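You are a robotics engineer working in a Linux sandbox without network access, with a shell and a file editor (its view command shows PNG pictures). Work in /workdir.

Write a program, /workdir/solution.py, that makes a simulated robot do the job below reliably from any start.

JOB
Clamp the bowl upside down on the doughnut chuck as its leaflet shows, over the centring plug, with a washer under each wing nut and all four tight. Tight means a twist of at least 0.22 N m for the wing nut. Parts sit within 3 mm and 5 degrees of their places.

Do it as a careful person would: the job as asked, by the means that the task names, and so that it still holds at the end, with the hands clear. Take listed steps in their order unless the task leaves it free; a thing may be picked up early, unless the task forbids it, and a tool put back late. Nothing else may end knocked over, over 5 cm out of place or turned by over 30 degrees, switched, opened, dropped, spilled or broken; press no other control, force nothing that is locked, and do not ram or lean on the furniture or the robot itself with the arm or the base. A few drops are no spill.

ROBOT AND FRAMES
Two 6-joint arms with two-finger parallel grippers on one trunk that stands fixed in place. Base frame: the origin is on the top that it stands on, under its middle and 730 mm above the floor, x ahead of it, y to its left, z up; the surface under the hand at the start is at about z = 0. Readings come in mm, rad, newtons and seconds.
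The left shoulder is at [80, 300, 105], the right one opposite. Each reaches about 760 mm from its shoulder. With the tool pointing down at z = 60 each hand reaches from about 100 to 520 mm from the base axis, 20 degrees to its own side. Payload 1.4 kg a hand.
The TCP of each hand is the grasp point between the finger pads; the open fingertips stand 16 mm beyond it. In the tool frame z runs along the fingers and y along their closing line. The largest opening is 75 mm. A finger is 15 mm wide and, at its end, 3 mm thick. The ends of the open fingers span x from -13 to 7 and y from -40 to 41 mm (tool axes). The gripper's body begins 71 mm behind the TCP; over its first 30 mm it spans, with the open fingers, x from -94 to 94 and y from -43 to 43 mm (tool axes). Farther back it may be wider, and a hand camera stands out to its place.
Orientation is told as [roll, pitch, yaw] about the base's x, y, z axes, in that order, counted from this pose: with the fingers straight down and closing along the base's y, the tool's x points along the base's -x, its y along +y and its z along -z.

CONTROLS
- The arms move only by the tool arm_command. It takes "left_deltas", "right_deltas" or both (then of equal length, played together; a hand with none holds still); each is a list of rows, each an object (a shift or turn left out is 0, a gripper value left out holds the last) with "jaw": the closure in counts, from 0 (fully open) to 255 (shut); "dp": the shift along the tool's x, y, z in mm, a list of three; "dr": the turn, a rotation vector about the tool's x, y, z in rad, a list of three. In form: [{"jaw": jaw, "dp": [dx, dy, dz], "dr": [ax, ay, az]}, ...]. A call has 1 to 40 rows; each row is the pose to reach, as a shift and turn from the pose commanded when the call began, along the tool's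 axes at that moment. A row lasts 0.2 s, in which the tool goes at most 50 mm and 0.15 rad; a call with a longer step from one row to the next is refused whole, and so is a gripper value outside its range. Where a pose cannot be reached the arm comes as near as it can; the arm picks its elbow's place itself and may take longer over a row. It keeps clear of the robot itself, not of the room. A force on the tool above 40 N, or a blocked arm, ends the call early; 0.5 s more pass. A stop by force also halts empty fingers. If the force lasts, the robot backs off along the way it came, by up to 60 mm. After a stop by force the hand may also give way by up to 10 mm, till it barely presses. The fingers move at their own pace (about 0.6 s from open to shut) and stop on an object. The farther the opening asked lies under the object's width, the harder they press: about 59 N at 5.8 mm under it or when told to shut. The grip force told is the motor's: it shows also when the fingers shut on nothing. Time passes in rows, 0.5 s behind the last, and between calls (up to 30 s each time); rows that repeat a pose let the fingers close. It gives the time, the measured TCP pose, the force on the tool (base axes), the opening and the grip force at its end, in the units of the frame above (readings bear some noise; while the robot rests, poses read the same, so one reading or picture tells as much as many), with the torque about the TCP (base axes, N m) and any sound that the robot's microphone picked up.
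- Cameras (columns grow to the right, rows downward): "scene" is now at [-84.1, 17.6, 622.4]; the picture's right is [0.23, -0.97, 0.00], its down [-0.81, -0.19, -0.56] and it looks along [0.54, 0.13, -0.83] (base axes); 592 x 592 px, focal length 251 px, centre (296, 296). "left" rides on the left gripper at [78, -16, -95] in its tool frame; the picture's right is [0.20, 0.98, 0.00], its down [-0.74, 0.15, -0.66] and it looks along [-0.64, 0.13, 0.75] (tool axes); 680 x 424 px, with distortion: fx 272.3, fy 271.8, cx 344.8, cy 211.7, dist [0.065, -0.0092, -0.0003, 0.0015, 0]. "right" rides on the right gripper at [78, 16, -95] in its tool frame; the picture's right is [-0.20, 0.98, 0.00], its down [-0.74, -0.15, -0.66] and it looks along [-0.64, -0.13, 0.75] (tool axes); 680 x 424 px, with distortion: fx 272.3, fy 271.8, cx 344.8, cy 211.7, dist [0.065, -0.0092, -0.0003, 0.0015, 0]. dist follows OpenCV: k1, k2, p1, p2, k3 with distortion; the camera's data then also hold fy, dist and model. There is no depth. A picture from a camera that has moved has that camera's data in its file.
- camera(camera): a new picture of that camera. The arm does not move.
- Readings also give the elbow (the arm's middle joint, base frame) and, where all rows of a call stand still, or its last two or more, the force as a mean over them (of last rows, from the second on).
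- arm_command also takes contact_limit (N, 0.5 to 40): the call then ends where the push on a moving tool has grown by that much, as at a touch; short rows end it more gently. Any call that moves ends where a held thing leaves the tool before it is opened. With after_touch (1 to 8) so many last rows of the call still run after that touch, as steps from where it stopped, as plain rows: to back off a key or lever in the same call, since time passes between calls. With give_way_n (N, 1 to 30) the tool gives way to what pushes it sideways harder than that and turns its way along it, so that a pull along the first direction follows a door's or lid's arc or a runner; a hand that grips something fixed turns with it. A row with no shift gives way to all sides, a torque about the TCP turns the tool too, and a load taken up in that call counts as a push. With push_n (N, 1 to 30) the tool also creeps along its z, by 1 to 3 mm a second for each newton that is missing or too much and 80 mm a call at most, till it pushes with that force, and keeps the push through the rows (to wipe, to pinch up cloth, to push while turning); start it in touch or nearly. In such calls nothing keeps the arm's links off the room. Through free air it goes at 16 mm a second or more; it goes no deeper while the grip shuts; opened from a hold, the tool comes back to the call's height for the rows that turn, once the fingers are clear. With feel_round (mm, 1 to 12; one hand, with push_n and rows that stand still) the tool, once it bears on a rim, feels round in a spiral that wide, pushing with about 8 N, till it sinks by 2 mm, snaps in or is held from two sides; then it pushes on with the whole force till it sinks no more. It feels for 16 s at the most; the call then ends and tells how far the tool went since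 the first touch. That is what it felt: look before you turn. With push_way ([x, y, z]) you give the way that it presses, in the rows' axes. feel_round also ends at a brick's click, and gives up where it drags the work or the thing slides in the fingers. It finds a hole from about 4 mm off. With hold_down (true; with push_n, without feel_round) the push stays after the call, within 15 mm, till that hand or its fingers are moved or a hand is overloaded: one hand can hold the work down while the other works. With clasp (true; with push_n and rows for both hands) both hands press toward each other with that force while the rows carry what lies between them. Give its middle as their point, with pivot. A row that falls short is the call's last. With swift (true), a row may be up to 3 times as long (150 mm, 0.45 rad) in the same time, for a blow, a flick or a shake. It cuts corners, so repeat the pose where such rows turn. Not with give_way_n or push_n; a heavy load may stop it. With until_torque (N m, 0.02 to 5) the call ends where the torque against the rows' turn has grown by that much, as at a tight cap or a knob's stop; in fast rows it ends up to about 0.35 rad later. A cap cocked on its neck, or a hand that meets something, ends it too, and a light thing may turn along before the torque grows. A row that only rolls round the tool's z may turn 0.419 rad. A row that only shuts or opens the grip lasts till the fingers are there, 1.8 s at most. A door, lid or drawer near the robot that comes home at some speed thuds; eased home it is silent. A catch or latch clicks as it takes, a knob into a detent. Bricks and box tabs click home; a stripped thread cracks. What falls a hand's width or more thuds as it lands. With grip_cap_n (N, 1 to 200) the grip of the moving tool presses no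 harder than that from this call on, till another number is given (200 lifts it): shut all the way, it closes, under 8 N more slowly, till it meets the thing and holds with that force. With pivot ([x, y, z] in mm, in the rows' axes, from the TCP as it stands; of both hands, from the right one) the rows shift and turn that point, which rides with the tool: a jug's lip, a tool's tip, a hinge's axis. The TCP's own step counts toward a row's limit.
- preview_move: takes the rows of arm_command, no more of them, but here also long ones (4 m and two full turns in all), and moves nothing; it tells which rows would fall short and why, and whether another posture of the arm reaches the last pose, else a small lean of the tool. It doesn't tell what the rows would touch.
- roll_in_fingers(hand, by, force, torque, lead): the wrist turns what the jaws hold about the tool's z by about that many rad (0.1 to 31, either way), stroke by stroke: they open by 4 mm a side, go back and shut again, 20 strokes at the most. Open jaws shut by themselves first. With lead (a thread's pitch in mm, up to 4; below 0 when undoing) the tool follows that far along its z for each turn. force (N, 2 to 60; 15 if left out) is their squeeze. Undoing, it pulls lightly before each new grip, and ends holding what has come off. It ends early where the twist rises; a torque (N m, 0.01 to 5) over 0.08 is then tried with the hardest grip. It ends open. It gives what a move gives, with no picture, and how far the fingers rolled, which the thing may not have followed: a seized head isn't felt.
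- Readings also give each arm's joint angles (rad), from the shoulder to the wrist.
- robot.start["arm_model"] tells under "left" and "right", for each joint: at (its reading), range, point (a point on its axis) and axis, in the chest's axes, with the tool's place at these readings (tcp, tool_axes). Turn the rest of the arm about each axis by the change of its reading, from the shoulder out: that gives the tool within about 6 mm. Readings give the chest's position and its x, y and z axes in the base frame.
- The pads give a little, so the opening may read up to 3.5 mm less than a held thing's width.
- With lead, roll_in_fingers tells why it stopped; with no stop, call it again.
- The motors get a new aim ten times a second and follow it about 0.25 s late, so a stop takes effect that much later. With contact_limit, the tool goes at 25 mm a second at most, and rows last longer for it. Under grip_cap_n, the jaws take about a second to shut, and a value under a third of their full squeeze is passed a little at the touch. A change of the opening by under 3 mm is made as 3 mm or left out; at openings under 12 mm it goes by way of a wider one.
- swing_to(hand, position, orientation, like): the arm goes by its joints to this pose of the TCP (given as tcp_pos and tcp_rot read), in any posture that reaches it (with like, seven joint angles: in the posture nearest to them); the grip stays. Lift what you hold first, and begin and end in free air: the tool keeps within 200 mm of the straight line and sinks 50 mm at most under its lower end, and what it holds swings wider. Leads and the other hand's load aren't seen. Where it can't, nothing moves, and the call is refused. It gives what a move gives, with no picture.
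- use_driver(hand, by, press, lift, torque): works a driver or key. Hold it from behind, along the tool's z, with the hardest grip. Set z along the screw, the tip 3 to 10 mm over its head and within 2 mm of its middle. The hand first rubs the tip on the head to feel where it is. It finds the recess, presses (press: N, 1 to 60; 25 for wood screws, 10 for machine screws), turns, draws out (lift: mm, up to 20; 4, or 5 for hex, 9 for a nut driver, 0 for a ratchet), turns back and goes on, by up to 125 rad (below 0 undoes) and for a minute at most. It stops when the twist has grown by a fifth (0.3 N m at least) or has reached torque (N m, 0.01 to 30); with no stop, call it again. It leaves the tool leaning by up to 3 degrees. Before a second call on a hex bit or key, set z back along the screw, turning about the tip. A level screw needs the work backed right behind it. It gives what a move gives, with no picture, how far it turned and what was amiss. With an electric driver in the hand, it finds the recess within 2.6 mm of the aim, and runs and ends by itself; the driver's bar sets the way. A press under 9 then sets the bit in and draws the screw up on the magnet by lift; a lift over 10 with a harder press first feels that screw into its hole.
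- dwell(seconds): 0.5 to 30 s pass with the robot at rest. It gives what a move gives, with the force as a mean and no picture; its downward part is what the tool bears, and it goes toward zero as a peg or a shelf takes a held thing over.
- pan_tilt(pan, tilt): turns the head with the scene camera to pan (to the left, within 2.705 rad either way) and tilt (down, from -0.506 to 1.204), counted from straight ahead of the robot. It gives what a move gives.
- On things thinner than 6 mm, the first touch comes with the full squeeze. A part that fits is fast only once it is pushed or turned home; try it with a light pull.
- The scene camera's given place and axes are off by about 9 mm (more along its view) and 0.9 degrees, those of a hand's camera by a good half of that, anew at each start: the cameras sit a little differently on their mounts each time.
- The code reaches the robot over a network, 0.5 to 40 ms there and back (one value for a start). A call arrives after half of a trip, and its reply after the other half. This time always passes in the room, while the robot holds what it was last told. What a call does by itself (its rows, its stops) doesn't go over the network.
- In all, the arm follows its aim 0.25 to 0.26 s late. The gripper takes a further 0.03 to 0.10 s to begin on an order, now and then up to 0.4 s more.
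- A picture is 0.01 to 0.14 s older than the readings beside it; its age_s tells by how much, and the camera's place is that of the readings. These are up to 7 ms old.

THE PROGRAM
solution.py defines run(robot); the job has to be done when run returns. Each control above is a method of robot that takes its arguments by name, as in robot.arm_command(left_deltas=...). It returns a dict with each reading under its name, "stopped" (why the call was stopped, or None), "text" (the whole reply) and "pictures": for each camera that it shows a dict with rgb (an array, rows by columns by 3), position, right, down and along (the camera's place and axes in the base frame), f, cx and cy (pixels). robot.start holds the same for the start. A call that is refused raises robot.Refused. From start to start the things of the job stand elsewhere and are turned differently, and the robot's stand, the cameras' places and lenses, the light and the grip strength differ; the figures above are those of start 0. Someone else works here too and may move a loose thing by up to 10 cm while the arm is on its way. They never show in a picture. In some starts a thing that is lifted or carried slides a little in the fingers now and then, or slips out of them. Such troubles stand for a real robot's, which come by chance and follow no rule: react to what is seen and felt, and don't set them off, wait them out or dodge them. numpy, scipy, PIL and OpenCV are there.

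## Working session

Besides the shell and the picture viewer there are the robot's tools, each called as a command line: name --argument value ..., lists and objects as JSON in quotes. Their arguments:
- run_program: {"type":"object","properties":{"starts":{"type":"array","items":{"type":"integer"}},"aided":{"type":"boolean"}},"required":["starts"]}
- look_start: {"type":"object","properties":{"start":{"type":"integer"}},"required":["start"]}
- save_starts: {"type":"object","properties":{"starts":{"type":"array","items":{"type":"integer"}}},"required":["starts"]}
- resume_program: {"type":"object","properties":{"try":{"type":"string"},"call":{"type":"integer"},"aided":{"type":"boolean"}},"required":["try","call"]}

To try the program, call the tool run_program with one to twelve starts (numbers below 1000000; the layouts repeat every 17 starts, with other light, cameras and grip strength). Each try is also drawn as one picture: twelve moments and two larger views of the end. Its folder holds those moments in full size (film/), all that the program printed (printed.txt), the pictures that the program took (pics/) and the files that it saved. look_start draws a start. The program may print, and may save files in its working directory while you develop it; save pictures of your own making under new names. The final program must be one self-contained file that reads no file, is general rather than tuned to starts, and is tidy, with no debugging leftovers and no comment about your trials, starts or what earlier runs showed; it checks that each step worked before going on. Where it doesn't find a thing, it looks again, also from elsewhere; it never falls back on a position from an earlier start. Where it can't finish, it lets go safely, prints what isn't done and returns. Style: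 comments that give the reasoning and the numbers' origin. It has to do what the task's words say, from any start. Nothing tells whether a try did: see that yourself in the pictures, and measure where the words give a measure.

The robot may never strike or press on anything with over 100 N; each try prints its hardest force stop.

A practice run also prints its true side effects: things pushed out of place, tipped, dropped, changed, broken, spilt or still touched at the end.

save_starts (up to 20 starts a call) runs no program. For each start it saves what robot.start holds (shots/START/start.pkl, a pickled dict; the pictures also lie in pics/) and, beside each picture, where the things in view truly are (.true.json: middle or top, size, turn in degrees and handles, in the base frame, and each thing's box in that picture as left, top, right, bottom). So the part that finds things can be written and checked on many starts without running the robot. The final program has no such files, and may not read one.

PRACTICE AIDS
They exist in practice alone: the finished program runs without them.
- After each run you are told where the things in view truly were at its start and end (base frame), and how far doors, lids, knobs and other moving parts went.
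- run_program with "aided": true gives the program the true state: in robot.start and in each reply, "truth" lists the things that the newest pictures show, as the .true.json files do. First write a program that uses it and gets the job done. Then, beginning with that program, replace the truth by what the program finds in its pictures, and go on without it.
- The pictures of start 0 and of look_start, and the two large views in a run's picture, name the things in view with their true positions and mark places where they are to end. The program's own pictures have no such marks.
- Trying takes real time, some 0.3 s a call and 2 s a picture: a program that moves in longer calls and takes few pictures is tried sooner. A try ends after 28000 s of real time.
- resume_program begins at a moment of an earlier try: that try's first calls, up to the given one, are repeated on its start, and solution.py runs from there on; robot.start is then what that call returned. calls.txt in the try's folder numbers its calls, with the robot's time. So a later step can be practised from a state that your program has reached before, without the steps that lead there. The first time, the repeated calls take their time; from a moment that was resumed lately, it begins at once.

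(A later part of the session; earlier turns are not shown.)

```bash
cd /workdir; cat src/i_look.py src/j_survey.py
```

```text
# ---------------------------------------------------------------- looking for things

# robot: its own parts that are in the way; fits: of the things that were sighted in the picture
Shot = collections.namedtuple("Shot", "eye view robot fits")
LIMBS = [(link, Shape(brick(low, high))) for link, low, high in ARM_BOXES]
MAST = Shape(rod(55, 0, 75, 12), rod(30, 75, 450, 8))


class Lookout(Bench):
    """Takes pictures, finds things in them, and keeps the calibration up to date."""

    def __init__(self, robot):
        super().__init__(robot)
        self.robot = robot
        self.calibration = Calibration(self.arms)

    def shoot(self, arm=None):
        name = arm.side if arm else "scene"
        return self.develop(self.robot.camera(camera=name)["pictures"][name], arm)

    def develop(self, picture, arm):
        shot = Shot(Eye(picture, arm), View.of(picture), [], {})
        if arm:
            self.sight_fingers(shot, arm)
            tool = inv(shot.eye.on_tool(arm.errors))
            shot.robot.append((hand_shape(arm.width), tool))
            if arm.held is not None:
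                shot.robot.append((arm.held.shape, tool @ arm.hold))
        back = inv(self.camera(shot))
        shot.robot.append((MAST, back))
        for other in self.arms.values():
            if other is not arm:
                shot.robot.extend((shape, back @ other.links(other.q)[link]) for link, shape in LIMBS)
        return shot

    def sight_fingers(self, shot, arm):
        """The fingers in the picture tell how the camera sits on the hand. A few sightings are enough."""
        count = sum(thing is None and eye.name == arm.side for eye, thing, *_ in self.calibration.sightings)
        if arm.held is None and count < 8:
            kind = fingers(arm.width)
            guess, spread = self.calibration.expect(shot.eye, kind, np.eye(4), on_tool=True)
            fit = shot.view.locate(kind, [guess], spread, [(Shape(PALM), guess)], self.rng)
            if fit and fit.support > 0.5:
                self.calibration.add(shot.eye, kind, None, fit)
                self.calibration.adjust()

    def camera(self, shot):
        return shot.eye.pose(self.calibration.errors[shot.eye.name])

    def blockers(self, shot, but=None):
        back = inv(self.camera(shot))
        return shot.robot + [(thing.kind.shape, back @ thing.pose) for thing in self.things if thing is not but]

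    def tinted(self, shot, kind, T):
        """Does the surface differ from the bench around it as this kind's does?"""
        a, b, c = apply(T, kind.shape.triangles[kind.shape.facing(place(inv(T)))]).swapaxes(0, 1)
        area = np.linalg.norm(np.cross(b - a, c - a), axis=1)
        inside = self.rng.choice((a + b + c) / 3, 60, p=area / area.sum())
        around = apply(T, 1.35 * kind.shape.radius * rot(Z, np.arange(40))[:, :3, X])
        colours = []
        for points in (inside, around):
            columns, rows = shot.view.project(points[shot.view.shows(points)]).astype(int).T
            colours.append(np.median(shot.view.lab[rows, columns], axis=0))
        return (colours[0] - colours[1]) @ kind.tint > 1

    def scan(self, shot, kind, floor=0.0, count=6):
        """Likely poses of a kind on a level surface, from matching its plan with the picture as seen from above."""
        camera, view = self.camera(shot), shot.view
        scale = 1.2 * (camera[Z, 3] - floor) / view.focal[0]
        x, y = np.meshgrid(*[np.arange(-230, 231) * scale + at for at in place(camera)[:2] + 130 * scale * camera[:2, Z]])
        height = floor + {CHUCK: CHUCK_TOP, BOWL: 5}.get(kind, kind.rests[0][Z, 3] + kind.shape.middle[Z] * (kind is not NUT))
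        points = apply(inv(camera), np.dstack([x, y, np.full(x.shape, height)]))
        above = View(cv2.remap(view.lab, view.project(points).astype(np.float32), None, cv2.INTER_LINEAR), (1, 1), (0, 0))
        above.grain = view.grain
        free = view.in_sight(points[1::3, 1::3], self.blockers(shot))
        above.tensor[..., 1:] *= cv2.resize(cv2.erode(free.astype(np.uint8), None), x.shape)[..., None]
        poses = [T @ rest for rest in kind.rests for T in kind.headings(2 if kind is RING else max(0.07, 2.5 * scale / kind.shape.radius))]
        scores = []
        for T in poses:
            points, along, weights = kind.shape.outline(apply(inv(T), [(10, 10, 1e4)])[0], T[Z, :3], 70)
            normals = np.cross(along @ T[:3, :3].T, UP)[:, :2]
            scores.append(above.match(230 + apply(T, points)[:, :2] / scale, normals, weights, np.array([230, 230])))
        which, score = np.argmax(scores, axis=0), np.max(scores, axis=0)
        for _ in range(count):
            _, best, _, (column, row) = cv2.minMaxLoc(score)
            cv2.circle(score, (column, row), int(0.7 * kind.shape.radius / scale), 0, -1)
            yield shift(x[row, column], y[row, column], floor) @ poses[which[row, column]]

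    def scan_for_leaflet(self, shot, count=6):
        """It has no plan to speak of, so its face is tried all over the bench, in strides of 90 mm."""
        back, view, options = inv(self.camera(shot)), shot.view, []
        for x, y, yaw in itertools.product(range(200, 1000, 90), range(-720, 721, 90), np.arange(-180, 60, 6) * DEG):
            T = back @ shift(x, y) @ rot(Z, yaw)
            if place(inv(T @ SHEET))[Z] > 150 and view.shows(apply(T, [LEAFLET.shape.middle]))[0]:
                _, pixels, normals, weights, shown = view.trace(LEAFLET.shape, T, [], 80)
                _, score, _, at = cv2.minMaxLoc(view.match(pixels, normals, weights, np.array([14, 14])))
                middle = apply(T, [LEAFLET.shape.middle])
                slide = view.motion(middle, place(T))[0, :, :3] @ back[:3, :2]
                options.append((score * shown, shift(*np.linalg.solve(slide, np.subtract(at, 14))) @ inv(back) @ T))
        return [pose for _, pose in sorted(options, key=lambda o: -o[0])[:count]]

    def spot(self, shot, kind, floor=0.0, count=6):
        """Things of a kind that a picture shows and that are not known yet, as fits, the best first."""
        back, blockers, fits = inv(self.camera(shot)), self.blockers(shot), []
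        spread = turned(back) @ np.diag(kind.spread(15 if kind is LEAFLET else 4, 0.08) ** 2) @ turned(back).T
        for pose in self.scan_for_leaflet(shot) if kind is LEAFLET else self.scan(shot, kind, floor, count):
            # The plan says little about the turn of what stands tall.
            tall = kind is CHUCK or (kind is NUT and tilt_of(pose) < 0.5)
            guesses = back @ pose @ (kind.headings(0.2) if tall else [np.eye(4)])
            fit = shot.view.locate(kind, guesses, spread + Calibration.floor(shot.eye, kind, guesses[0]), blockers, self.rng, 2)
            if fit and fit.shown > 0.4 and (kind.tint is None or self.tinted(shot, kind, fit.pose)):
                fits.append(fit)
        return sorted(fits, key=lambda fit: -fit.merit)


# ---------------------------------------------------------------- knowing where everything is

# In the order in which they hide each other least.
STOCK = {LEAFLET: 1, RING: 1, CHUCK: 1, BOARD: 1, BOWL: 1, PLUG: 1, REST: 1, WASHER: 4, NUT: 4}
SPOTS = np.array([(x, y, 0) for x in range(-50, 900, 50) for y in range(-750, 751, 50)], float)


class Survey(Lookout):
    """Keeps the list of things true: sights them in every picture, and searches for those that are missing."""

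    def __init__(self, robot):
        super().__init__(robot)
        self.leads = []                   # (merit, kind, pose) of what may be a missing thing
        self.seen = np.zeros(len(SPOTS))  # how well each spot of the bench has been searched
        self.lost_at = {}                 # where a kind was last known to be

    def enter(self, kind, pose, spread):
        self.things.append(Thing(kind, pose, spread))
        self.calibration.enter(self.things[-1])
        return self.things[-1]

    def revise(self, thing, pose, spread):
        """Note that a thing has been moved to a pose."""
        thing.pose, thing.guess, thing.spread, thing.sights = pose, pose, np.array(spread), []
        self.calibration.enter(thing)

    def renew(self, thing):
        """Enter a thing anew, as one that may have been nudged since it was seen."""
        self.things.remove(thing)
        return self.enter(thing.kind, thing.pose, (2.5, 2.5, 0.6, 0.03, 0.03, 0.1 if thing.kind.turns else 1e-3))

    def lose(self, thing):
        if thing in self.things:
            self.things.remove(thing)
            self.note_loss(thing.kind, thing.middle)

    def note_loss(self, kind, point):
        self.lost_at[kind] = point * [1, 1, 0]
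        self.seen[:] = 0

    def missing(self, kind):
        return STOCK[kind] - len(self.all_of(kind)) - sum(arm.held is kind for arm in self.arms.values())

    def record(self, shot, thing, fit):
        shot.fits[thing] = fit
        self.calibration.add(shot.eye, thing.kind, thing, fit)
        thing.misses = 0
        if shot.eye.name != "scene":
            thing.sights.append(unit(thing.middle - place(self.camera(shot))))

    def adopt(self, shot, kind, fit):
        """Enter a thing that was spotted, as resting on a level surface."""
        pose = self.camera(shot) @ fit.pose
        if kind.give is FLAT:
            pose = level(pose)
            pose[Z, 3] = self.floor_under(place(pose))
        thing = self.enter(kind, pose, kind.spread(40, 1.0))
        self.record(shot, thing, fit)
        self.calibration.adjust()
        return thing

    def sight(self, shot, thing):
        """Fit a known thing near where it should show. Bare bench gives a support near 0.1, clutter 0.3."""
        kind, blockers = thing.kind, self.blockers(shot, thing)
        guess, spread = self.calibration.expect(shot.eye, kind, thing.pose, thing)
        distance = np.linalg.norm(apply(guess, [kind.shape.middle]))
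        shown = shot.view.trace(kind.shape, guess, blockers, 60)[-1]
        if distance > (300 if kind.small else 1000 if shot.eye.name == "scene" else 650) or shown < (0.35 if kind.small else 0.2):
            return
        doubt = np.sqrt(np.trace(spread[:3, :3]))
        fit = shot.view.locate(kind, [guess], spread, blockers, self.rng, tries=4 if doubt > 2 else 2)
        if fit and fit.merit > (0.28 if kind is NUT and doubt < 4 else 0.42):
            self.record(shot, thing, fit)
            if doubt > 4:
                self.calibration.adjust()
        elif shown > 0.75 and distance < 450:
            thing.misses += 1

    def look(self, arm=None):
        """Take a picture and learn from it where things are, where they have gone, and where to look for them."""
        shot = self.shoot(arm)
        for thing in sorted(self.things, key=lambda thing: (thing.kind.small, -len(thing.sights))):
            self.sight(shot, thing)
            if thing.misses >= 3 and not (thing.done or thing.kind.small or thing.kind in (CHUCK, LEAFLET)):
                self.lose(thing)
        if shot.fits:
            self.calibration.adjust(1)
        return shot

    def note_leads(self, shot, kinds):
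        for kind in kinds:
            if self.missing(kind) > 0:
                self.leads += [(fit.merit, kind, self.camera(shot) @ fit.pose) for fit in self.spot(shot, kind, count=5)]

    def look_at(self, target, distances, unlike=()):
        """Look at a point with a hand's camera: from high above, where bare metal shows bright, but unlike earlier sights."""
        for farther in (1, 1.4, 2):
            options = []
            for arm in self.arms.values():
                if arm.held is None:
                    q, sight = self.viewpoints(arm, target, np.multiply(distances, farther), 45)
                    alike = np.max(sight @ np.reshape([*unlike, UP], (-1, 3)).T, axis=1, initial=-1)
                    cost = (np.arccos(-sight[:, Z]) + 1.5 * np.maximum(0.5 - np.arccos(alike.clip(-1, 1)), 0)
                            + 0.04 * np.linalg.norm(q - arm.q, axis=1))
                    options += [(cost[k], arm, q[k]) for k in np.argsort(cost)[:1]]
            if options:
                _, arm, q = min(options, key=lambda option: option[0])
                self.travel(arm, q, opening=OPEN, margin=35)
                return self.look(arm)
        return None

    def look_closely(self, kind, pose, unlike=()):
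        return self.look_at(apply(pose, [kind.shape.middle])[0], (175, 215) if kind.small else (230, 300), unlike)

    def check(self, thing, sights=1):
        """Look at a thing until it has been seen so often; lose it if three pictures do not show it."""
        tried = list(thing.sights)
        for _ in range(sights + 2):
            if len(thing.sights) >= sights or thing not in self.things:
                break
            shot = self.look_closely(thing.kind, thing.pose, tried)
            if shot:
                tried.append(unit(thing.middle - place(self.camera(shot))))
        if not thing.sights:
            self.lose(thing)
        return thing in self.things

    def search_further(self, kind):
        """Look at the part of the bench that is likeliest to hold the kind and has been searched least."""
        known = np.array([thing.middle for thing in self.things])
        near = self.lost_at.get(kind, np.median(known, axis=0))
        reach = np.min([np.linalg.norm(SPOTS - place(T), axis=1) for T in SHOULDER.values()], axis=0)
        likely = np.exp(-np.linalg.norm(SPOTS - near, axis=1) / 250) * (reach < 780) * (distance_to(self.obstacles(top=False), SPOTS) > 0)
        apart = np.linalg.norm(SPOTS[:, None] - SPOTS, axis=2)
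        best = np.argmax(np.exp(-(apart / 110) ** 2) @ (likely * np.exp(-self.seen)))
        shot = self.look_at(SPOTS[best], (260, 330))
        self.seen += np.exp(-(apart[best] / 80) ** 2)
        return shot

    def note_searched(self, shot):
        points = apply(inv(self.camera(shot)), SPOTS)
        shown = shot.view.in_sight(points, self.blockers(shot), border=20)
        self.seen += 3 * shown * (self.camera(shot)[Z, 3] / np.linalg.norm(points, axis=1)) ** 8

    def spot_anywhere(self, shot, kind):
        """What has been lost may have fallen on something else."""
        fits = self.spot(shot, kind)
        for thing in self.things:
            if kind in self.lost_at and thing.kind in FLOORS and thing in shot.fits:
                floor = thing.pose[Z, 3] + FLOORS[thing.kind]
                fits += [fit for fit in self.spot(shot, kind, floor)
                         if abs(self.floor_under(place(self.camera(shot) @ fit.pose)) - floor) < 1]
        return sorted(fits, key=lambda fit: -fit.merit)

    def find(self, kind):
        """Search for one more thing of a kind: follow the best lead, or else look where no picture has looked."""
        for _ in range(24):
            self.leads = [(merit, k, pose) for merit, k, pose in self.leads if merit > (0.33 if k is NUT else 0.45)
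                          and all(np.linalg.norm(place(pose) - thing.middle) > 1.3 * k.shape.radius for thing in self.all_of(k))]
            mine = [lead for lead in self.leads if lead[1] is kind]
            if mine:
                pose = max(mine, key=lambda lead: lead[0])[2]
                shot = self.look_closely(kind, pose)
            else:
                shot = self.search_further(kind)
            if shot:
                self.note_searched(shot)
                self.note_leads(shot, [other for other in (BOARD, BOWL, PLUG, REST) if other is not kind])
                for fit in self.spot_anywhere(shot, kind):
                    at = self.camera(shot) @ fit.pose
                    if fit.merit > (0.45 if kind is NUT else 0.58) and np.linalg.norm(place(fit.pose)) < (270 if kind.small else 450):
                        if self.missing(kind) > 0 and all(np.linalg.norm(place(at) - thing.middle) > kind.shape.radius
                                                          for thing in self.all_of(kind)):
                            self.adopt(shot, kind, fit)
                    else:
                        self.leads.append((fit.merit, kind, at))
            if mine:
                self.leads = [lead for lead in self.leads if lead[1] is not kind or np.linalg.norm(place(lead[2] - pose)) > 25]
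            if self.missing(kind) <= 0:
                return
        raise Setback(f"no {kind.name} to be found")

    def take_stock(self):
        """See to it that all things of the job are known."""
        for kind in (RING, CHUCK, BOARD, BOWL, PLUG, WASHER, NUT):
            if kind is WASHER and self.missing(kind) == 4 and kind not in self.lost_at:
                self.look_at_pegs()
            if self.missing(kind) > 0:
                self.find(kind)

    def look_at_pegs(self):
        board = self.all_of(BOARD)[0]
        self.check(board, 2)
        for washer in [self.enter(WASHER, board.pose @ shift(x, y, PEG_SHOULDER), (1.5, 1.5, 0.5, 0.02, 0.02, 1e-3))
                       for x, y, _ in PEGS]:
            self.check(washer)

    def overview(self):
        """Find the large things with the head's camera, before and after the arms have made way."""
        shots = [self.develop(self.robot.start["pictures"]["scene"], None)]
        for arm in self.arms.values():
            arm.follow([np.r_[arm.q[0], PARKED[1:]], PARKED])
        for pans in ((0.45, -0.45), (0, 0.9, -0.9)):
            for pan in pans:
                self.robot.pan_tilt(pan=pan, tilt=0.95)
                shots.append(self.shoot())
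            for kind, enough in ((LEAFLET, 0.42), (RING, 0.6), (CHUCK, 0.55), (BOARD, 0.6), (BOWL, 0.6), (PLUG, 0.65), (REST, 0.55)):
                if self.missing(kind):
                    fits = [(fit, shot) for shot in shots for fit in self.spot(shot, kind, count=4)]
                    fits.sort(key=lambda pair: -pair[0].merit)
                    self.leads += [(fit.merit, kind, self.camera(shot) @ fit.pose) for fit, shot in fits]
                    if fits and fits[0][0].merit > enough:
                        thing = self.adopt(fits[0][1], kind, fits[0][0])
                        for shot in shots:
                            if thing not in shot.fits:
                                self.sight(shot, thing)
            if not (self.missing(LEAFLET) or self.missing(CHUCK)):
                return
        raise Setback("the chuck and its leaflet are not to be seen")

    def calibrate(self, arm):
        """Look at the large things nearest to the arm from postures as unlike each other as can be."""
        postures = [arm.q]
        for count, rank in enumerate((0, 0, 1, 1, 2, 0, 1)):
            large = sorted((thing for thing in self.things if thing.kind in (CHUCK, RING, BOARD, BOWL, PLUG)),
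                           key=lambda thing: np.linalg.norm(thing.middle - place(SHOULDER[arm.side])))
            for farther in (1, 1.4, 2):
                q, _ = self.viewpoints(arm, large[rank % len(large)].middle, np.multiply((230, 320), farther), 50)
                if len(q) > 5:
                    novelty = np.linalg.norm(q[:, None] - postures, axis=2).min(axis=1)
                    postures.append(q[np.argmax(novelty) if count else np.argmin(novelty)])
                    self.travel(arm, postures[-1], opening=30 if count == 1 else OPEN, margin=50)
                    shot = self.look(arm)
                    if count > 2:
                        self.note_leads(shot, (RING, BOARD, BOWL, PLUG, REST, NUT))
                    break
```

```bash
cd /workdir; cat src/g_sight.py src/h_calib.py
```

```text
# ---------------------------------------------------------------- fitting shapes to a picture

class Fit(collections.namedtuple("Fit", "pose support shown slope miss")):
    """support: the share of the outline in sight that lies on edges; shown: the share in sight;
    slope and miss: the least-squares equations that the edges give for a step from this pose."""

    @property
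    def merit(self):
        return self.support * min(1, 0.45 + self.shown)


class View:
    """One picture. All poses here are in its camera's frame."""

    def __init__(self, lab, focal, centre, distortion=(0, 0, 0, 0, 0), up=-UP):
        self.up = up
        self.lab, self.focal, self.centre, self.distortion = lab, np.array(focal), np.array(centre), distortion
        self.size = np.array(lab.shape[1::-1])
        slopes = [cv2.Sobel(lab, -1, 1 - k, k, scale=1 / 8) for k in (0, 1)]
        xx, xy, yy = [(slopes[i] * slopes[j]).sum(2) for i, j in ((0, 0), (0, 1), (1, 1))]
        self.tensor = np.dstack([xx + yy + 1e-6, xx - yy, 2 * xy])
        # Most of a picture is plain, so the median slope is its grain; an edge has to stand out from that.
        self.grain = max(1.0, 2.5 * float(np.sqrt(np.median(xx + yy))))

    @classmethod
    def of(cls, picture):
        lab = cv2.cvtColor(picture["rgb"].astype(np.float32) / 255, cv2.COLOR_RGB2Lab)
        return cls(cv2.GaussianBlur(lab, (0, 0), 0.6) * np.float32([1, 1.5, 1.5]),
                   (picture["f"], picture.get("fy", picture["f"])), (picture["cx"], picture["cy"]),
                   picture.get("dist", (0, 0, 0, 0, 0)), camera_pose(picture)[Z, :3])

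    def project(self, points):
        x, y = np.moveaxis(points[..., :2] / np.maximum(points[..., 2:], 1), -1, 0)
        k1, k2, p1, p2, k3 = self.distortion
        r = np.minimum(x * x + y * y, 3.5)  # beyond the picture's corners the polynomial folds back
        gain = 1 + r * (k1 + r * (k2 + r * k3))
        return self.centre + self.focal * np.stack([x * gain + 2 * p1 * x * y + p2 * (r + 2 * x * x),
                                                    y * gain + 2 * p2 * x * y + p1 * (r + 2 * y * y)], axis=-1)

    def shows(self, points, border=3):
        pixels = self.project(points)
        return (points[..., Z] > 20) & (pixels > border).all(-1) & (pixels < self.size - 1 - border).all(-1)

    def in_sight(self, points, blockers, border=3):
        """Which points show and are not hidden by one of the blockers, each a shape and its pose."""
        seen = self.shows(points, border)
        for shape, pose in blockers:
            back = inv(pose)
            seen[seen] = ~shape.hides(place(back), apply(back, points[seen]))
        return seen

    def motion(self, points, origin):
        """Pixels that points move per step [shift, turn about origin] of their body."""
        moves = np.concatenate([np.broadcast_to(np.eye(3), (len(points), 3, 3)),
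                                np.cross(np.eye(3), (points - origin)[:, None])], axis=1)
        return (self.project(points[:, None] + 1e-3 * moves) - self.project(points)[:, None]).swapaxes(1, 2) * 1e3

    def trace(self, shape, pose, blockers, count):
        """The edges in sight: points, pixels, normals in the picture, weights, and the share in sight."""
        points, along, weights = shape.outline(place(inv(pose)), self.up @ pose[:3, :3], count)
        points, along = apply(pose, points), along @ pose[:3, :3].T
        seen = self.in_sight(points, blockers)
        points, pixels = points[seen], self.project(points[seen])
        normals = unit(self.project(points + 0.1 * along[seen]) - pixels)[:, ::-1] * [1, -1]
        return points, pixels, normals, weights[seen], seen.sum() / max(len(seen), 1)

    def agreement(self, tensor, cos, sin):
        """0 to 1: is there an edge whose normal's doubled angle has this cosine and sine?"""
        total = tensor[..., 0]
        aligned = np.maximum((tensor[..., 1] * cos + tensor[..., 2] * sin) / total, 0)
        return total / (total + self.grain ** 2) * aligned ** 2

    def responses(self):
        """For eight directions: is such an edge within a pixel or two? Busy places count less."""
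        maps = [cv2.blur(cv2.dilate(self.agreement(self.tensor, float(np.cos(a)), float(np.sin(a))), None), (3, 3))
                for a in np.arange(8) * np.pi / 4]
        return np.array(maps) - cv2.blur(np.mean(maps, axis=0), (15, 15))

    def match(self, pixels, normals, weights, reach):
        """How well an outline agrees with the picture at each shift of up to reach = (columns, rows)."""
        total, span = np.zeros(2 * reach[::-1] + 1, np.float32), 2 * reach + 1
        directions = np.round(heading(normals) * 8 / np.pi).astype(int) % 8
        corners = np.round(pixels).astype(int) - reach
        lows, highs = np.maximum(corners, 0), np.minimum(corners + span, self.size)
        for k, weight, (x, y), (x0, y0), (x1, y1) in zip(directions, weights.tolist(), corners, lows, highs):
            total[y0 - y:y1 - y, x0 - x:x1 - x] += weight * self.responses[k, y0:y1, x0:x1]
        return total / weights.sum()

    def edges(self, pixels, normals, reach):
        """Along each normal: the distance to the likeliest edge within reach, and how clear it is."""
        steps = np.arange(-reach - 1, reach + 1.01, 0.5)
        lines = pixels[:, None] + steps[:, None] * normals[:, None]
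        profile = sum(cv2.remap(self.lab, (lines + t * normals[:, None, ::-1] * [1, -1]).astype(np.float32), None,
                                cv2.INTER_CUBIC, borderMode=cv2.BORDER_REPLICATE) for t in (-1.2, 0, 1.2))
        slope = np.linalg.norm(profile[:, 2:] - profile[:, :-2], axis=2)
        before, here, after, steps = slope[:, :-2], slope[:, 1:-1], slope[:, 2:], steps[2:-2]
        merit = ((here > before) & (here >= after)) * np.sqrt(here) * np.exp(-(steps / reach) ** 2)
        best = np.arange(len(pixels)), merit.argmax(1)
        offsets = steps[best[1]] + np.clip(0.25 * (after - before)[best] / np.maximum((2 * here - before - after)[best], 1e-6), -0.5, 0.5)
        tensor = cv2.remap(self.tensor, (pixels + offsets[:, None] * normals)[:, None].astype(np.float32), None,
                           cv2.INTER_LINEAR, borderMode=cv2.BORDER_REPLICATE)[:, 0]
        doubled = 2 * heading(normals)
        return offsets, (merit[best] > 0) * self.agreement(tensor, np.cos(doubled), np.sin(doubled))

    def refine(self, kind, pose, guess, spread, blockers):
        """Draw a pose on to the edges near it. The guess, with its covariance, holds what they leave open."""
        prior = np.linalg.inv(spread)
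        for reach in (5, 4, 3, 3, 2, 2, 2):
            points, pixels, normals, weights, shown = self.trace(kind.shape, pose, blockers, 200)
            if len(points) < 12:
                return None
            offsets, clear = self.edges(pixels, normals, reach)
            J = (normals[:, None] @ self.motion(points, place(pose)))[:, 0]
            if not kind.turns:
                J[:, 3:] -= np.outer(J[:, 3:] @ pose[:3, Z], pose[:3, Z])
            # Edges are good to about half a pixel, but points closer than 3 pixels repeat each other.
            density = min(1.0, np.median(np.linalg.norm(pixels[:, None] - pixels, axis=2)) / 90)
            step = np.zeros(6)
            for _ in range(4):
                w = density * weights * clear / 0.5 ** 2 / (1 + ((offsets - J @ step) / (0.3 * reach)) ** 2)
                step = np.linalg.solve(J.T * w @ J + prior, J.T * w @ offsets + prior @ gap(pose, guess))
            pose, offsets = moved(pose, step), offsets - J @ step
        support = np.average(clear * np.exp(-0.5 * offsets ** 2), weights=weights)
        slope, miss = np.split(np.linalg.qr(np.c_[J, offsets] * np.sqrt(w)[:, None], mode="r")[:6], [6], axis=1)
        return Fit(pose, support, shown, slope, miss[:, 0])

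    def locate(self, kind, guesses, spread, blockers, rng, tries=4):
        """The best fit near one of the guesses, or None if too little of the thing can be in sight."""
        root, options = np.linalg.cholesky(spread), []
        for guess in guesses:
            corners = apply(guess, kind.shape.corners[::len(kind.shape.corners) // 30 + 1])
            corners = corners[self.shows(corners, border=-40)]
            if not len(corners):
                continue
            # Sliding the outline covers 16 pixels either way. What else is open takes random poses.
            moves = self.motion(corners, place(guess))
            slide = moves.mean(0)
            sizes = np.linalg.svd((moves @ root).reshape(-1, 6), compute_uv=False) / np.sqrt(len(corners))
            count = int(min(300, np.maximum(sizes / [5, 5, 0.8, 0.8, 0.8, 0.8][:len(sizes)], 1).prod()))
            across = slide @ spread @ slide.T + np.eye(2)
            reach = np.minimum(3.5 * np.sqrt(np.diag(across)), 16).astype(int)
            for step in np.vstack([np.zeros(6), rng.normal(0, 1.2, (count - 1, 6)) @ root.T]):
                _, pixels, normals, weights, shown = self.trace(kind.shape, moved(guess, step), blockers, 90)
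                if shown > 0.18 and len(pixels) > 10:
                    _, score, _, at = cv2.minMaxLoc(self.match(pixels, normals, weights, reach))
                    step = step + spread @ slide.T @ np.linalg.solve(across, at - reach)
                    options.append((score * min(1, 0.5 + shown), moved(guess, step), guess))
        fits = []
        for _, pose, guess in sorted(options, key=lambda o: -o[0])[:tries]:
            fit = self.refine(kind, pose, guess, spread, blockers)
            if fit is not None:
                doubt = np.sum(np.linalg.solve(root, gap(guess, fit.pose)) ** 2)
                fits.append((fit.merit - 0.003 * doubt, fit, guess))
        if not fits:
            return None
        _, fit, guess = max(fits, key=lambda f: f[0])
        axis = fit.pose[:3, Z]
        if kind is RING and axis @ spread[3:, 3:] @ axis > 0.04 ** 2:
            turn = self.turn_of_holes(fit.pose, blockers)
            if turn is None:
                return fit._replace(slope=fit.slope @ block_diag(np.eye(3), np.eye(3) - np.outer(axis, axis)))
            pose = fit.pose @ rot(Z, turn)
            return self.refine(kind, pose, guess @ rot(Z, heading((inv(guess) @ pose)[:3, X])), spread, blockers)
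        return fit

    def turn_of_holes(self, pose, blockers):
        """The holes are too little of the ring's outline to lead a fit, but they are dark: how far off are they?"""
        points = apply(pose @ rot(Z, np.arange(360) * DEG), [STUDS[0] + RING_THICKNESS * UP])[:, 0]
        light = cv2.remap(self.lab[..., 0], self.project(points)[None].astype(np.float32), None, cv2.INTER_LINEAR)[0]
        dark = (1 - light / (median_filter(light, 21, mode="wrap") + 1)) * self.in_sight(points, blockers)
        dark = np.sort(uniform_filter(dark, 5, mode="wrap").reshape(4, 90), axis=0)[-2:].mean(axis=0)
        return wrap(np.argmax(dark) * DEG, np.pi / 2) if dark.max() > 0.17 else None


# ---------------------------------------------------------------- calibration

HEAD_SPREAD = np.r_[5, 5, 13, np.full(3, 0.01)]  # the scene camera sits about 9 mm and 0.9 degrees off


def turned(T):
    """Takes steps from the axes of T to those it is given in."""
    return np.kron(np.eye(2), T[:3, :3])


def camera_pose(picture):
    T = shift(*picture["position"])
    T[:3, :3] = Rotation.from_matrix(np.c_[picture["right"], picture["down"], picture["along"]]).as_matrix()
    return T


class Eye:
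    """Where a camera was for one picture, as a function of the errors that are being fitted."""

    def __init__(self, picture, arm=None):
        self.told, self.name = camera_pose(picture), arm.side if arm else "scene"
        if arm:
            self.q, self.slack, self.mount = arm.q, arm.slack, arm.mount

    def on_tool(self, errors):
        return self.mount @ nudge(errors[..., MOUNT])

    def pose(self, errors):
        if self.name == "scene":
            return self.told @ nudge(errors)
        return true_tool(self.name, errors, self.q, self.slack) @ self.on_tool(errors)


def with_slopes(function, errors):
    """A pose that depends on the errors, and its steps per error along its own axes."""
    poses = function(errors + 1e-5 * np.eye(len(errors) + 1, len(errors), -1))
    return poses[0], step_of(inv(poses[0]) @ poses[1:]).T / 1e-5


class Calibration:
    """Fits the errors of both arms and of all cameras, and the places of things, to all sightings.

    The hands truly lie centimetres from where they are read, but always by the same rule, so a
    thing seen from many postures tells that rule. A sighting's thing is None for the fingers.
    """

    def __init__(self, arms):
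        self.errors = {"left": arms["left"].errors, "right": arms["right"].errors, "scene": np.zeros(6)}
        n = len(ARM_GUESS)
        self.spans = {"left": slice(0, n), "right": slice(n, 2 * n), "scene": slice(2 * n, 2 * n + 6)}
        self.sightings = []
        self.spread = np.diag(np.r_[ARM_SPREAD, ARM_SPREAD, HEAD_SPREAD] ** 2)

    def enter(self, thing):
        """Begin a thing's record, or begin it anew."""
        if thing not in self.spans:
            self.spans[thing] = slice(len(self.spread), len(self.spread) + 6)
            self.spread = np.pad(self.spread, (0, 6))
        span = self.spans[thing]
        self.spread[span] = self.spread[:, span] = 0
        self.spread[span, span] = np.diag(thing.spread ** 2)
        self.sightings = [sighting for sighting in self.sightings if sighting[1] is not thing]

    def doubt(self, thing):
        """How many mm a thing's place may be off."""
        return np.sqrt(np.diag(self.spread)[self.spans[thing]][:2].sum())

    def doubt_of_turn(self, thing):
        return np.sqrt(np.diag(self.spread)[self.spans[thing]][5])

    def camera(self, eye, on_tool=False):
        return with_slopes(eye.on_tool if on_tool else eye.pose, self.errors[eye.name])

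    def relative(self, eye, camera, pose, thing):
        """A pose in the camera's frame, and its steps per unknown."""
        T, slopes = inv(camera[0]) @ pose, camera[1]
        J = np.zeros((6, len(self.spread)))
        J[:, self.spans[eye.name]] = -slopes
        J[:3, self.spans[eye.name]] += np.cross(place(T), slopes[3:].T).T
        if thing is not None:
            J[:, self.spans[thing]] = turned(camera[0]).T
        return T, J

    @staticmethod
    def floor(eye, kind, T):
        """What no fit explains: play in the arm, and edges that blur by a quarter of a pixel."""
        sight, blur = place(T), 0.25 / 270 * np.linalg.norm(place(T)) / kind.shape.radius
        play = 1.5 if eye.name == "scene" else 0.2 + 0.0007 * np.linalg.norm(sight)
        return block_diag(play ** 2 * np.eye(3) + blur ** 2 * np.outer(sight, sight), (0.002 + 1.5 * blur) ** 2 * np.eye(3))

    def expect(self, eye, kind, pose, thing=None, on_tool=False):
        """Where a thing should show in a picture, with the covariance."""
        T, J = self.relative(eye, self.camera(eye, on_tool), pose, thing)
        return T, J @ self.spread @ J.T + self.floor(eye, kind, T)

    def add(self, eye, kind, thing, fit):
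        whiten = np.linalg.inv(np.linalg.cholesky(np.eye(6) + fit.slope @ self.floor(eye, kind, fit.pose) @ fit.slope.T))
        self.sightings.append((eye, thing, fit.pose, whiten @ fit.slope, whiten @ fit.miss))

    def adjust(self, rounds=2):
        things = [key for key in self.spans if isinstance(key, Thing)]
        prior = np.concatenate([ARM_SPREAD, ARM_SPREAD, HEAD_SPREAD] + [thing.spread for thing in things]) ** -2.0
        for count in range(rounds):
            pull = np.concatenate([ARM_GUESS - self.errors["left"], ARM_GUESS - self.errors["right"], -self.errors["scene"]]
                                  + [gap(thing.pose, thing.guess) for thing in things])
            camera = functools.lru_cache(None)(self.camera)
            slopes, misses = [], []
            for eye, thing, seen, slope, miss in self.sightings:
                T, J = self.relative(eye, camera(eye, thing is None), thing.pose if thing else np.eye(4), thing)
                slopes.append(slope @ J)
                misses.append(miss - slope @ gap(seen, T))
            J, misses, step = np.vstack(slopes), np.concatenate(misses), None
            for _ in range(4):
                # A sighting that the others contradict loses its say.
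                w = 1.0 if step is None else np.repeat(1 / (1 + ((misses - J @ step).reshape(-1, 6) ** 2).sum(1) / 16), 6)
                normal = J.T * w @ J + np.diag(prior)
                step = np.linalg.solve(normal, J.T * w @ misses + prior * pull)
            for name, errors in self.errors.items():
                errors += step[self.spans[name]]
            for thing in things:
                thing.pose = moved(thing.pose, step[self.spans[thing]])
        self.spread = np.linalg.inv(normal)
```

View /workdir/start0/pics/000_scene.png

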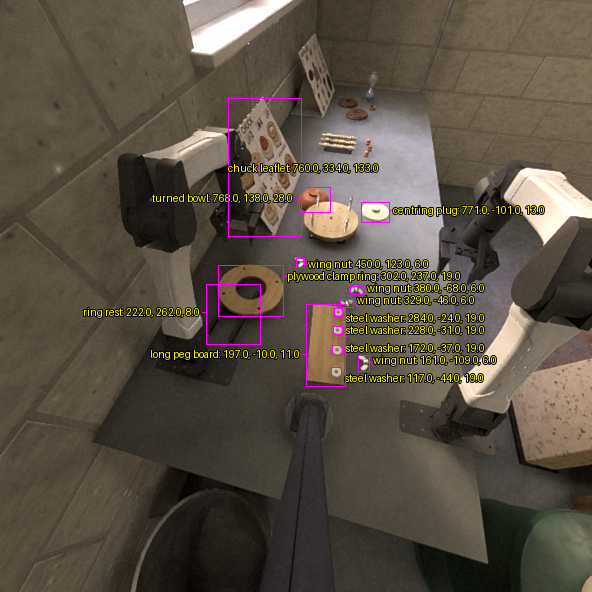

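```bash
cd /workdir; cat ed.py; grep -h "out of reach" runs/03[0-5]_*/log.txt | cut -c1-260 | sort | uniq -c | sort -rn | head -20; grep -h "lower to" runs/035_*/log.txt | cut -c1-80 | awk '{print $4, $6}' | sort -n | awk '{a[$1]=a[$1]" "$2} END{for(k in a) print k":"a[k]}'
```

```text
class E:
    def __init__(s,p): s.p='/workdir/'+p; s.t=open(s.p).read()
    def rep(s,a,b):
        assert a in s.t,('missing',a); s.t=s.t.replace(a,b); open(s.p,'w').write(s.t); return s
    def cut(s,a,b,new):
        i=s.t.index(a); j=s.t.index(b,i) if b else len(s.t); s.t=s.t[:i]+new+s.t[j:]; open(s.p,'w').write(s.t); return s
      2 2594 SETBACK the right arm stopped short (out of reach)
      1 4928   > ['right hand out of reach, approached as far as the arm can: row 3 (row 3: joint 4 at its end (1 is at the shoulder); short by 13.0 mm and 0.07 rad)'] [-0.005, -0.59, 0.0, 1.292, 1.302, 1.567, 0.003] [-0.956, -1.199, 0.0, 1.604, 1.532, 1.014, 1.639]
      1 4926   > ['right hand out of reach, approached as far as the arm can: row 3 (row 3: joint 4, 6 at its end (1 is at the shoulder); short by 6.0 mm and 0.087 rad)'] [-0.005, -0.59, 0.0, 1.29, 1.302, 1.567, 0.003] [-0.784, -1.477, 0.0, 1.834, 1.522, 1.222, 2.019]
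      1 4922   > ['right hand out of reach, approached as far as the arm can: row 2 (row 2: joint 4 at its end (1 is at the shoulder); short by 16.0 mm and 0.035 rad)'] [-0.007, -0.593, 0.0, 1.295, 1.3, 1.564, 0.003] [-0.689, -1.456, 0.0, 1.854, 1.525, 1.332, 1.775]
      1 4920   > ['right hand out of reach, approached as far as the arm can: row 2 (row 2: joint 6 at its end (1 is at the shoulder); short by 9.0 mm and 0.017 rad)'] [-0.007, -0.593, 0.0, 1.295, 1.3, 1.564, 0.003] [-0.248, -1.325, 0.0, 1.918, 1.389, 1.721, 2.025]
      1 4919   > ['right hand out of reach, approached as far as the arm can: row 3 (row 3: joint 4 at its end (1 is at the shoulder); short by 17.0 mm and 0.14 rad)'] [-0.007, -0.593, 0.0, 1.295, 1.3, 1.564, 0.003] [-0.578, -1.466, 0.0, 1.85, 1.522, 1.374, 1.801]
      1 4916   > ['right hand out of reach, approached as far as the arm can: row 1 (row 1: joint 4 at its end (1 is at the shoulder); short by 17.0 mm and 0.14 rad)'] [-0.007, -0.593, 0.0, 1.295, 1.3, 1.564, 0.003] [-0.621, -1.45, 0.0, 1.859, 1.529, 1.246, 1.686]
      1 4912   > ['right hand out of reach, approached as far as the arm can: row 1 (row 1: joint 4 at its end (1 is at the shoulder); short by 45.0 mm and 0.087 rad)'] [-0.007, -0.593, 0.0, 1.293, 1.304, 1.566, 0.003] [-0.62, -1.45, 0.0, 1.859, 1.529, 1.246, 1.682]
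      1 4910   > ['right hand out of reach, approached as far as the arm can: row 1 (row 1: joint 4 at its end (1 is at the shoulder); short by 17.0 mm and 0.14 rad)'] [-0.005, -0.593, 0.0, 1.293, 1.304, 1.566, 0.003] [-0.614, -1.445, 0.0, 1.857, 1.529, 1.253, 1.682]
      1 4906   > ['right hand out of reach, approached as far as the arm can: row 1 (row 1: joint 4 at its end (1 is at the shoulder); short by 43.0 mm and 0.052 rad)'] [0.009, -0.593, 0.0, 1.292, 1.295, 1.58, 0.009] [-0.616, -1.445, 0.0, 1.855, 1.529, 1.253, 1.677]
      1 4904   > ['right hand out of reach, approached as far as the arm can: row 1 (row 1: joint 4 at its end (1 is at the shoulder); short by 17.0 mm and 0.122 rad)'] [0.009, -0.593, 0.0, 1.292, 1.295, 1.58, 0.009] [-0.623, -1.445, 0.0, 1.866, 1.525, 1.25, 1.669]
      1 4900   > ['right hand out of reach, approached as far as the arm can: row 1 (row 1: joint 4 at its end (1 is at the shoulder); short by 43.0 mm and 0.105 rad)'] [0.019, -0.595, 0.0, 1.297, 1.304, 1.592, 0.009] [-0.62, -1.445, 0.0, 1.866, 1.525, 1.251, 1.67]
      1 4898   > ['right hand out of reach, approached as far as the arm can: row 1 (row 1: joint 4 at its end (1 is at the shoulder); short by 42.0 mm and 0.07 rad)'] [0.019, -0.595, 0.0, 1.297, 1.304, 1.592, 0.009] [-0.62, -1.443, 0.0, 1.866, 1.525, 1.253, 1.67]
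      1 4896   > ['right hand out of reach, approached as far as the arm can: row 2 (row 2: joint 4 at its end (1 is at the shoulder); short by 20.0 mm and 0.017 rad)'] [0.019, -0.595, 0.0, 1.297, 1.304, 1.592, 0.009] [-0.63, -1.443, 0.0, 1.869, 1.522, 1.248, 1.663]
      1 4894   > ["right hand out of reach, approached as far as the arm can: row 1 (row 1: the arm would meet the robot's body; short by 45.0 mm and 0.035 rad)"] [0.019, -0.595, 0.0, 1.297, 1.306, 1.592, 0.009] [-0.963, -1.531, 0.0, 2.143, 1.426, 0.984, 1.525]
      1 4893   > ["right hand out of reach, approached as far as the arm can: row 1 (row 1: the arm would meet the robot's body; short by 11.0 mm and 0.14 rad)"] [0.019, -0.595, 0.0, 1.297, 1.306, 1.592, 0.009] [-0.963, -1.531, 0.0, 2.143, 1.426, 0.984, 1.525]
      1 4891   > ["right hand out of reach, approached as far as the arm can: row 1 (row 1: the arm would meet the robot's body; short by 6.0 mm and 0.105 rad)"] [0.021, -0.595, 0.0, 1.297, 1.306, 1.592, 0.009] [-0.963, -1.529, 0.0, 2.143, 1.426, 0.984, 1.525]
      1 4890   > ["right hand out of reach, approached as far as the arm can: row 1 (row 1: the arm would meet the robot's body; short by 14.0 mm and 0.14 rad)"] [0.021, -0.595, 0.0, 1.297, 1.306, 1.592, 0.009] [-0.963, -1.529, 0.0, 2.143, 1.426, 0.984, 1.525]
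      1 4888   > ["right hand out of reach, approached as far as the arm can: row 1 (row 1: the arm would meet the robot's body; short by 12.0 mm and 0.087 rad)"] [0.497, -0.346, 0.0, 1.848, 1.457, 1.199, 0.752] [-0.962, -1.529, 0.0, 2.143, 1.426, 0.984, 1.525]
      1 4882   > ['right hand out of reach, approached as far as the arm can: row 1 (row 1: joint 2 at its end (1 is at the shoulder); short by 34.0 mm and 0.052 rad)'] [-0.003, -0.593, 0.0, 1.295, 1.295, 1.569, 0.007] [-0.96, -1.529, 0.0, 2.147, 1.424, 1.002, 1.531]
98.5: -0.1 -0.2 -0.7 -1.4 -1.5 -2.4 -2.7 0.0 0.0 0.3 0.8 0.9 1.1 1.5 1.7 3.0 3.2 3.2 3.2 3.4 3.8 3.9 3.9 4.0 4.0 4.1 4.2 4.3 4.4 4.5 5.0 5.1 5.1 5.3 5.4 5.5 5.7
51.0: -0.4 -0.4 -0.4 0.9
47.0: 1.6 1.7 1.9 1.9 2.2 2.2 2.3 2.3
86.0: -0.4 -2.4 -3.0 1.2
52.5: -0.1 -0.2 0.6 1.4
96.0: -0.4 -0.7 -0.7 -1.3 0.3 0.4 0.6 0.8 1.0 1.0 2.5 3.9 4.2
```

```bash
cd /workdir; for r in runs/035_*; do echo $r; grep "out of reach" $r/log.txt | head -3 | cut -c1-300; done; grep -n "" runs/035_start23/log.txt | grep -B8 -A6 -m1 "out of reach" | cut -c1-220; cat t17.py
```

```text
runs/035_start19
runs/035_start21
runs/035_start22
runs/035_start23
1008   > ["right hand out of reach, approached as far as the arm can: row 1 (row 1: the arm can't take that pose from this posture; short by 0.0 mm and 0.052 rad)"] [-0.026, -0.611, 0.0, 1.312, 1.29, 1.548, -0.007] [0.55, -0.023, 0.0, 1.885, 1.304, 1.506, -1.628]
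1120   > ["right hand out of reach, approached as far as the arm can: row 1 (row 1: the arm can't take that pose from this posture; short by 0.0 mm and 0.052 rad)"] [-0.017, -0.606, 0.0, 1.306, 1.3, 1.552, -0.005] [0.553, -0.021, 0.0, 1.881, 1.311, 1.506, -1.644]
1153   > ["right hand out of reach, approached as far as the arm can: row 1 (row 1: the arm can't take that pose from this posture; short by 0.0 mm and 0.052 rad)"] [-0.019, -0.606, 0.0, 1.306, 1.3, 1.552, -0.005] [0.529, 0.335, 0.0, 1.536, 1.302, 1.761, -1.768]
511:995 stroke left 15 -> 15 z 93.8 twist 0.39 0.40 w 13.3
512:998 look left ring 0.63 bowl 0.72 leafl 0.57 washe 0.54 washe 0.50 washe 0.60 wing  0.39 wing  0.55 wing  0.34 | miss
513:998 drive 0 180 -> 180 False z 93.5 yaw 141 seen 1 (105.0, 152.0)
514:1001 look right ring 0.86 bowl 0.74 chuck 0.46 washe 0.77 washe 0.80 washe 0.83 wing  0.64 wing  0.56 wing  0.43 | miss
515:1003 settle 1.10 in 1
516:1003 reach right turn 19 lean 2.5
517:1004 shut 13.3 49.8 [ 299.02 -193.83  114.11] lean 2
518:1007 stroke right 180 -> 12 z 93.2 twist 0.66 0.63 w 13.5
519:1008   > ["right hand out of reach, approached as far as the arm can: row 1 (row 1: the arm can't take that pose from this posture; short by 0.0 mm and 0.052 rad)"] [-0.026, -0.611, 0.0, 1.312, 1.29, 1.548, -0.007] [
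520:1010 look right ring 0.84 bowl 0.74 chuck 0.55 washe 0.82 washe 0.86 washe 0.81 wing  0.61 wing  0.42 wing  0.57 | miss
521:1010 drive 2 180 -> 7 True z 93.6 yaw -36 seen 1 (104.0, -36.0)
522:1012 look right ring 0.81 bowl 0.70 washe 0.77 washe 0.76 wing  0.51 wing  0.60 | miss
523:1016 settle 5.57 in 3
524:1016 reach right turn 7 lean 2.5
525:1017 shut 13.1 50.0 [297.36 -80.28 114.5 ] lean 2
# offline planner test on all layouts
from harness import *
from multiprocessing import Pool
def world(s):
    D,R=load(s); L=Planner(R); o=pickle.load(open(f'data/cal{s}.pkl','rb'))
    for k in o['errors']: L.calibration.errors[k][:]=o['errors'][k]
    K={k.name:k for k in NAMED.values()}
    for n,p,t in o['things']: L.enter(K[n],p,np.ones(6)).sights=[1]
    return L
def runs(c):  # feasible strides from each start
    ok=np.isfinite(c); return np.cumprod([np.roll(ok,-k,axis=1) for k in range(13)],axis=0).sum(0)-1
def one(s):
    L=world(s); C=L.all_of(CHUCK)[0].pose; out=[]; t0=time.time()
    jobs=[(PLUG,(0,0,0),48,68),(BOWL,(0,0,0),48,68),(RING,(0,0,0),86,34)]+[(WASHER,S,95,27) for S in STUDS]+[(NUT,S,104.5,18) for S in STUDS]
    for kind,S,z,rise in jobs:
        at=C@shift(S[0],S[1],z); G=GRIPS[kind].grasps; c=L.table(kind,Stop(at@(ROUND if kind is NUT else alike(kind)),rise,0),G); txt=''
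        if kind is NUT:
            c[:,:,len(LEANS):]=np.inf; r=runs(c); c=np.where(r>=3,c+(12-r)*.5,np.inf); txt=f'[{r.max()*15}]'
        try:
            for _ in range(5):
                leg=L.plan([t for t in L.all_of(kind) if not t.done],c.min(1)); L.things.remove(leg.thing)
                T=leg.thing.pose@leg.take@leg.grasp; a=list(L.arms.values()).index(leg.arm)
                if leg.put is None:
                    txt+=f'{leg.arm.side[0].upper()}{180-tilt_of(T)/DEG:.0f}>{180-tilt_of(at@leg.grasp)/DEG:.0f}'; break
                P=leg.put; txt+=f'{leg.arm.side[0]}{180-tilt_of(T)/DEG:.0f}>{180-tilt_of(P@leg.grasp)/DEG:.0f}'+(f't{tilt_of(P)/DEG:.0f}' if kind is NUT else '')+','
                if kind is NUT and tilt_of(P)<.6: P=shift(*place(P)[:2])@rot(Z,heading(P[:3,0]))
                L.enter(kind,P,np.ones(6))
        except Setback: txt+='FAIL'; [L.things.remove(t) for t in [t for t in L.all_of(kind) if not t.done][:1]]
        L.enter(kind,C@shift(S[0],S[1],{RING:80,WASHER:92}.get(kind,z)),np.ones(6)).done=True; out.append(txt)
    print(s%17,f'{time.time()-t0:.0f}s',*out[:3],'|',*out[3:7],'|',*out[7:],flush=True)
if __name__=='__main__': Pool(2).map(one,[int(a) for a in sys.argv[1:]] or range(17,34),1)
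```

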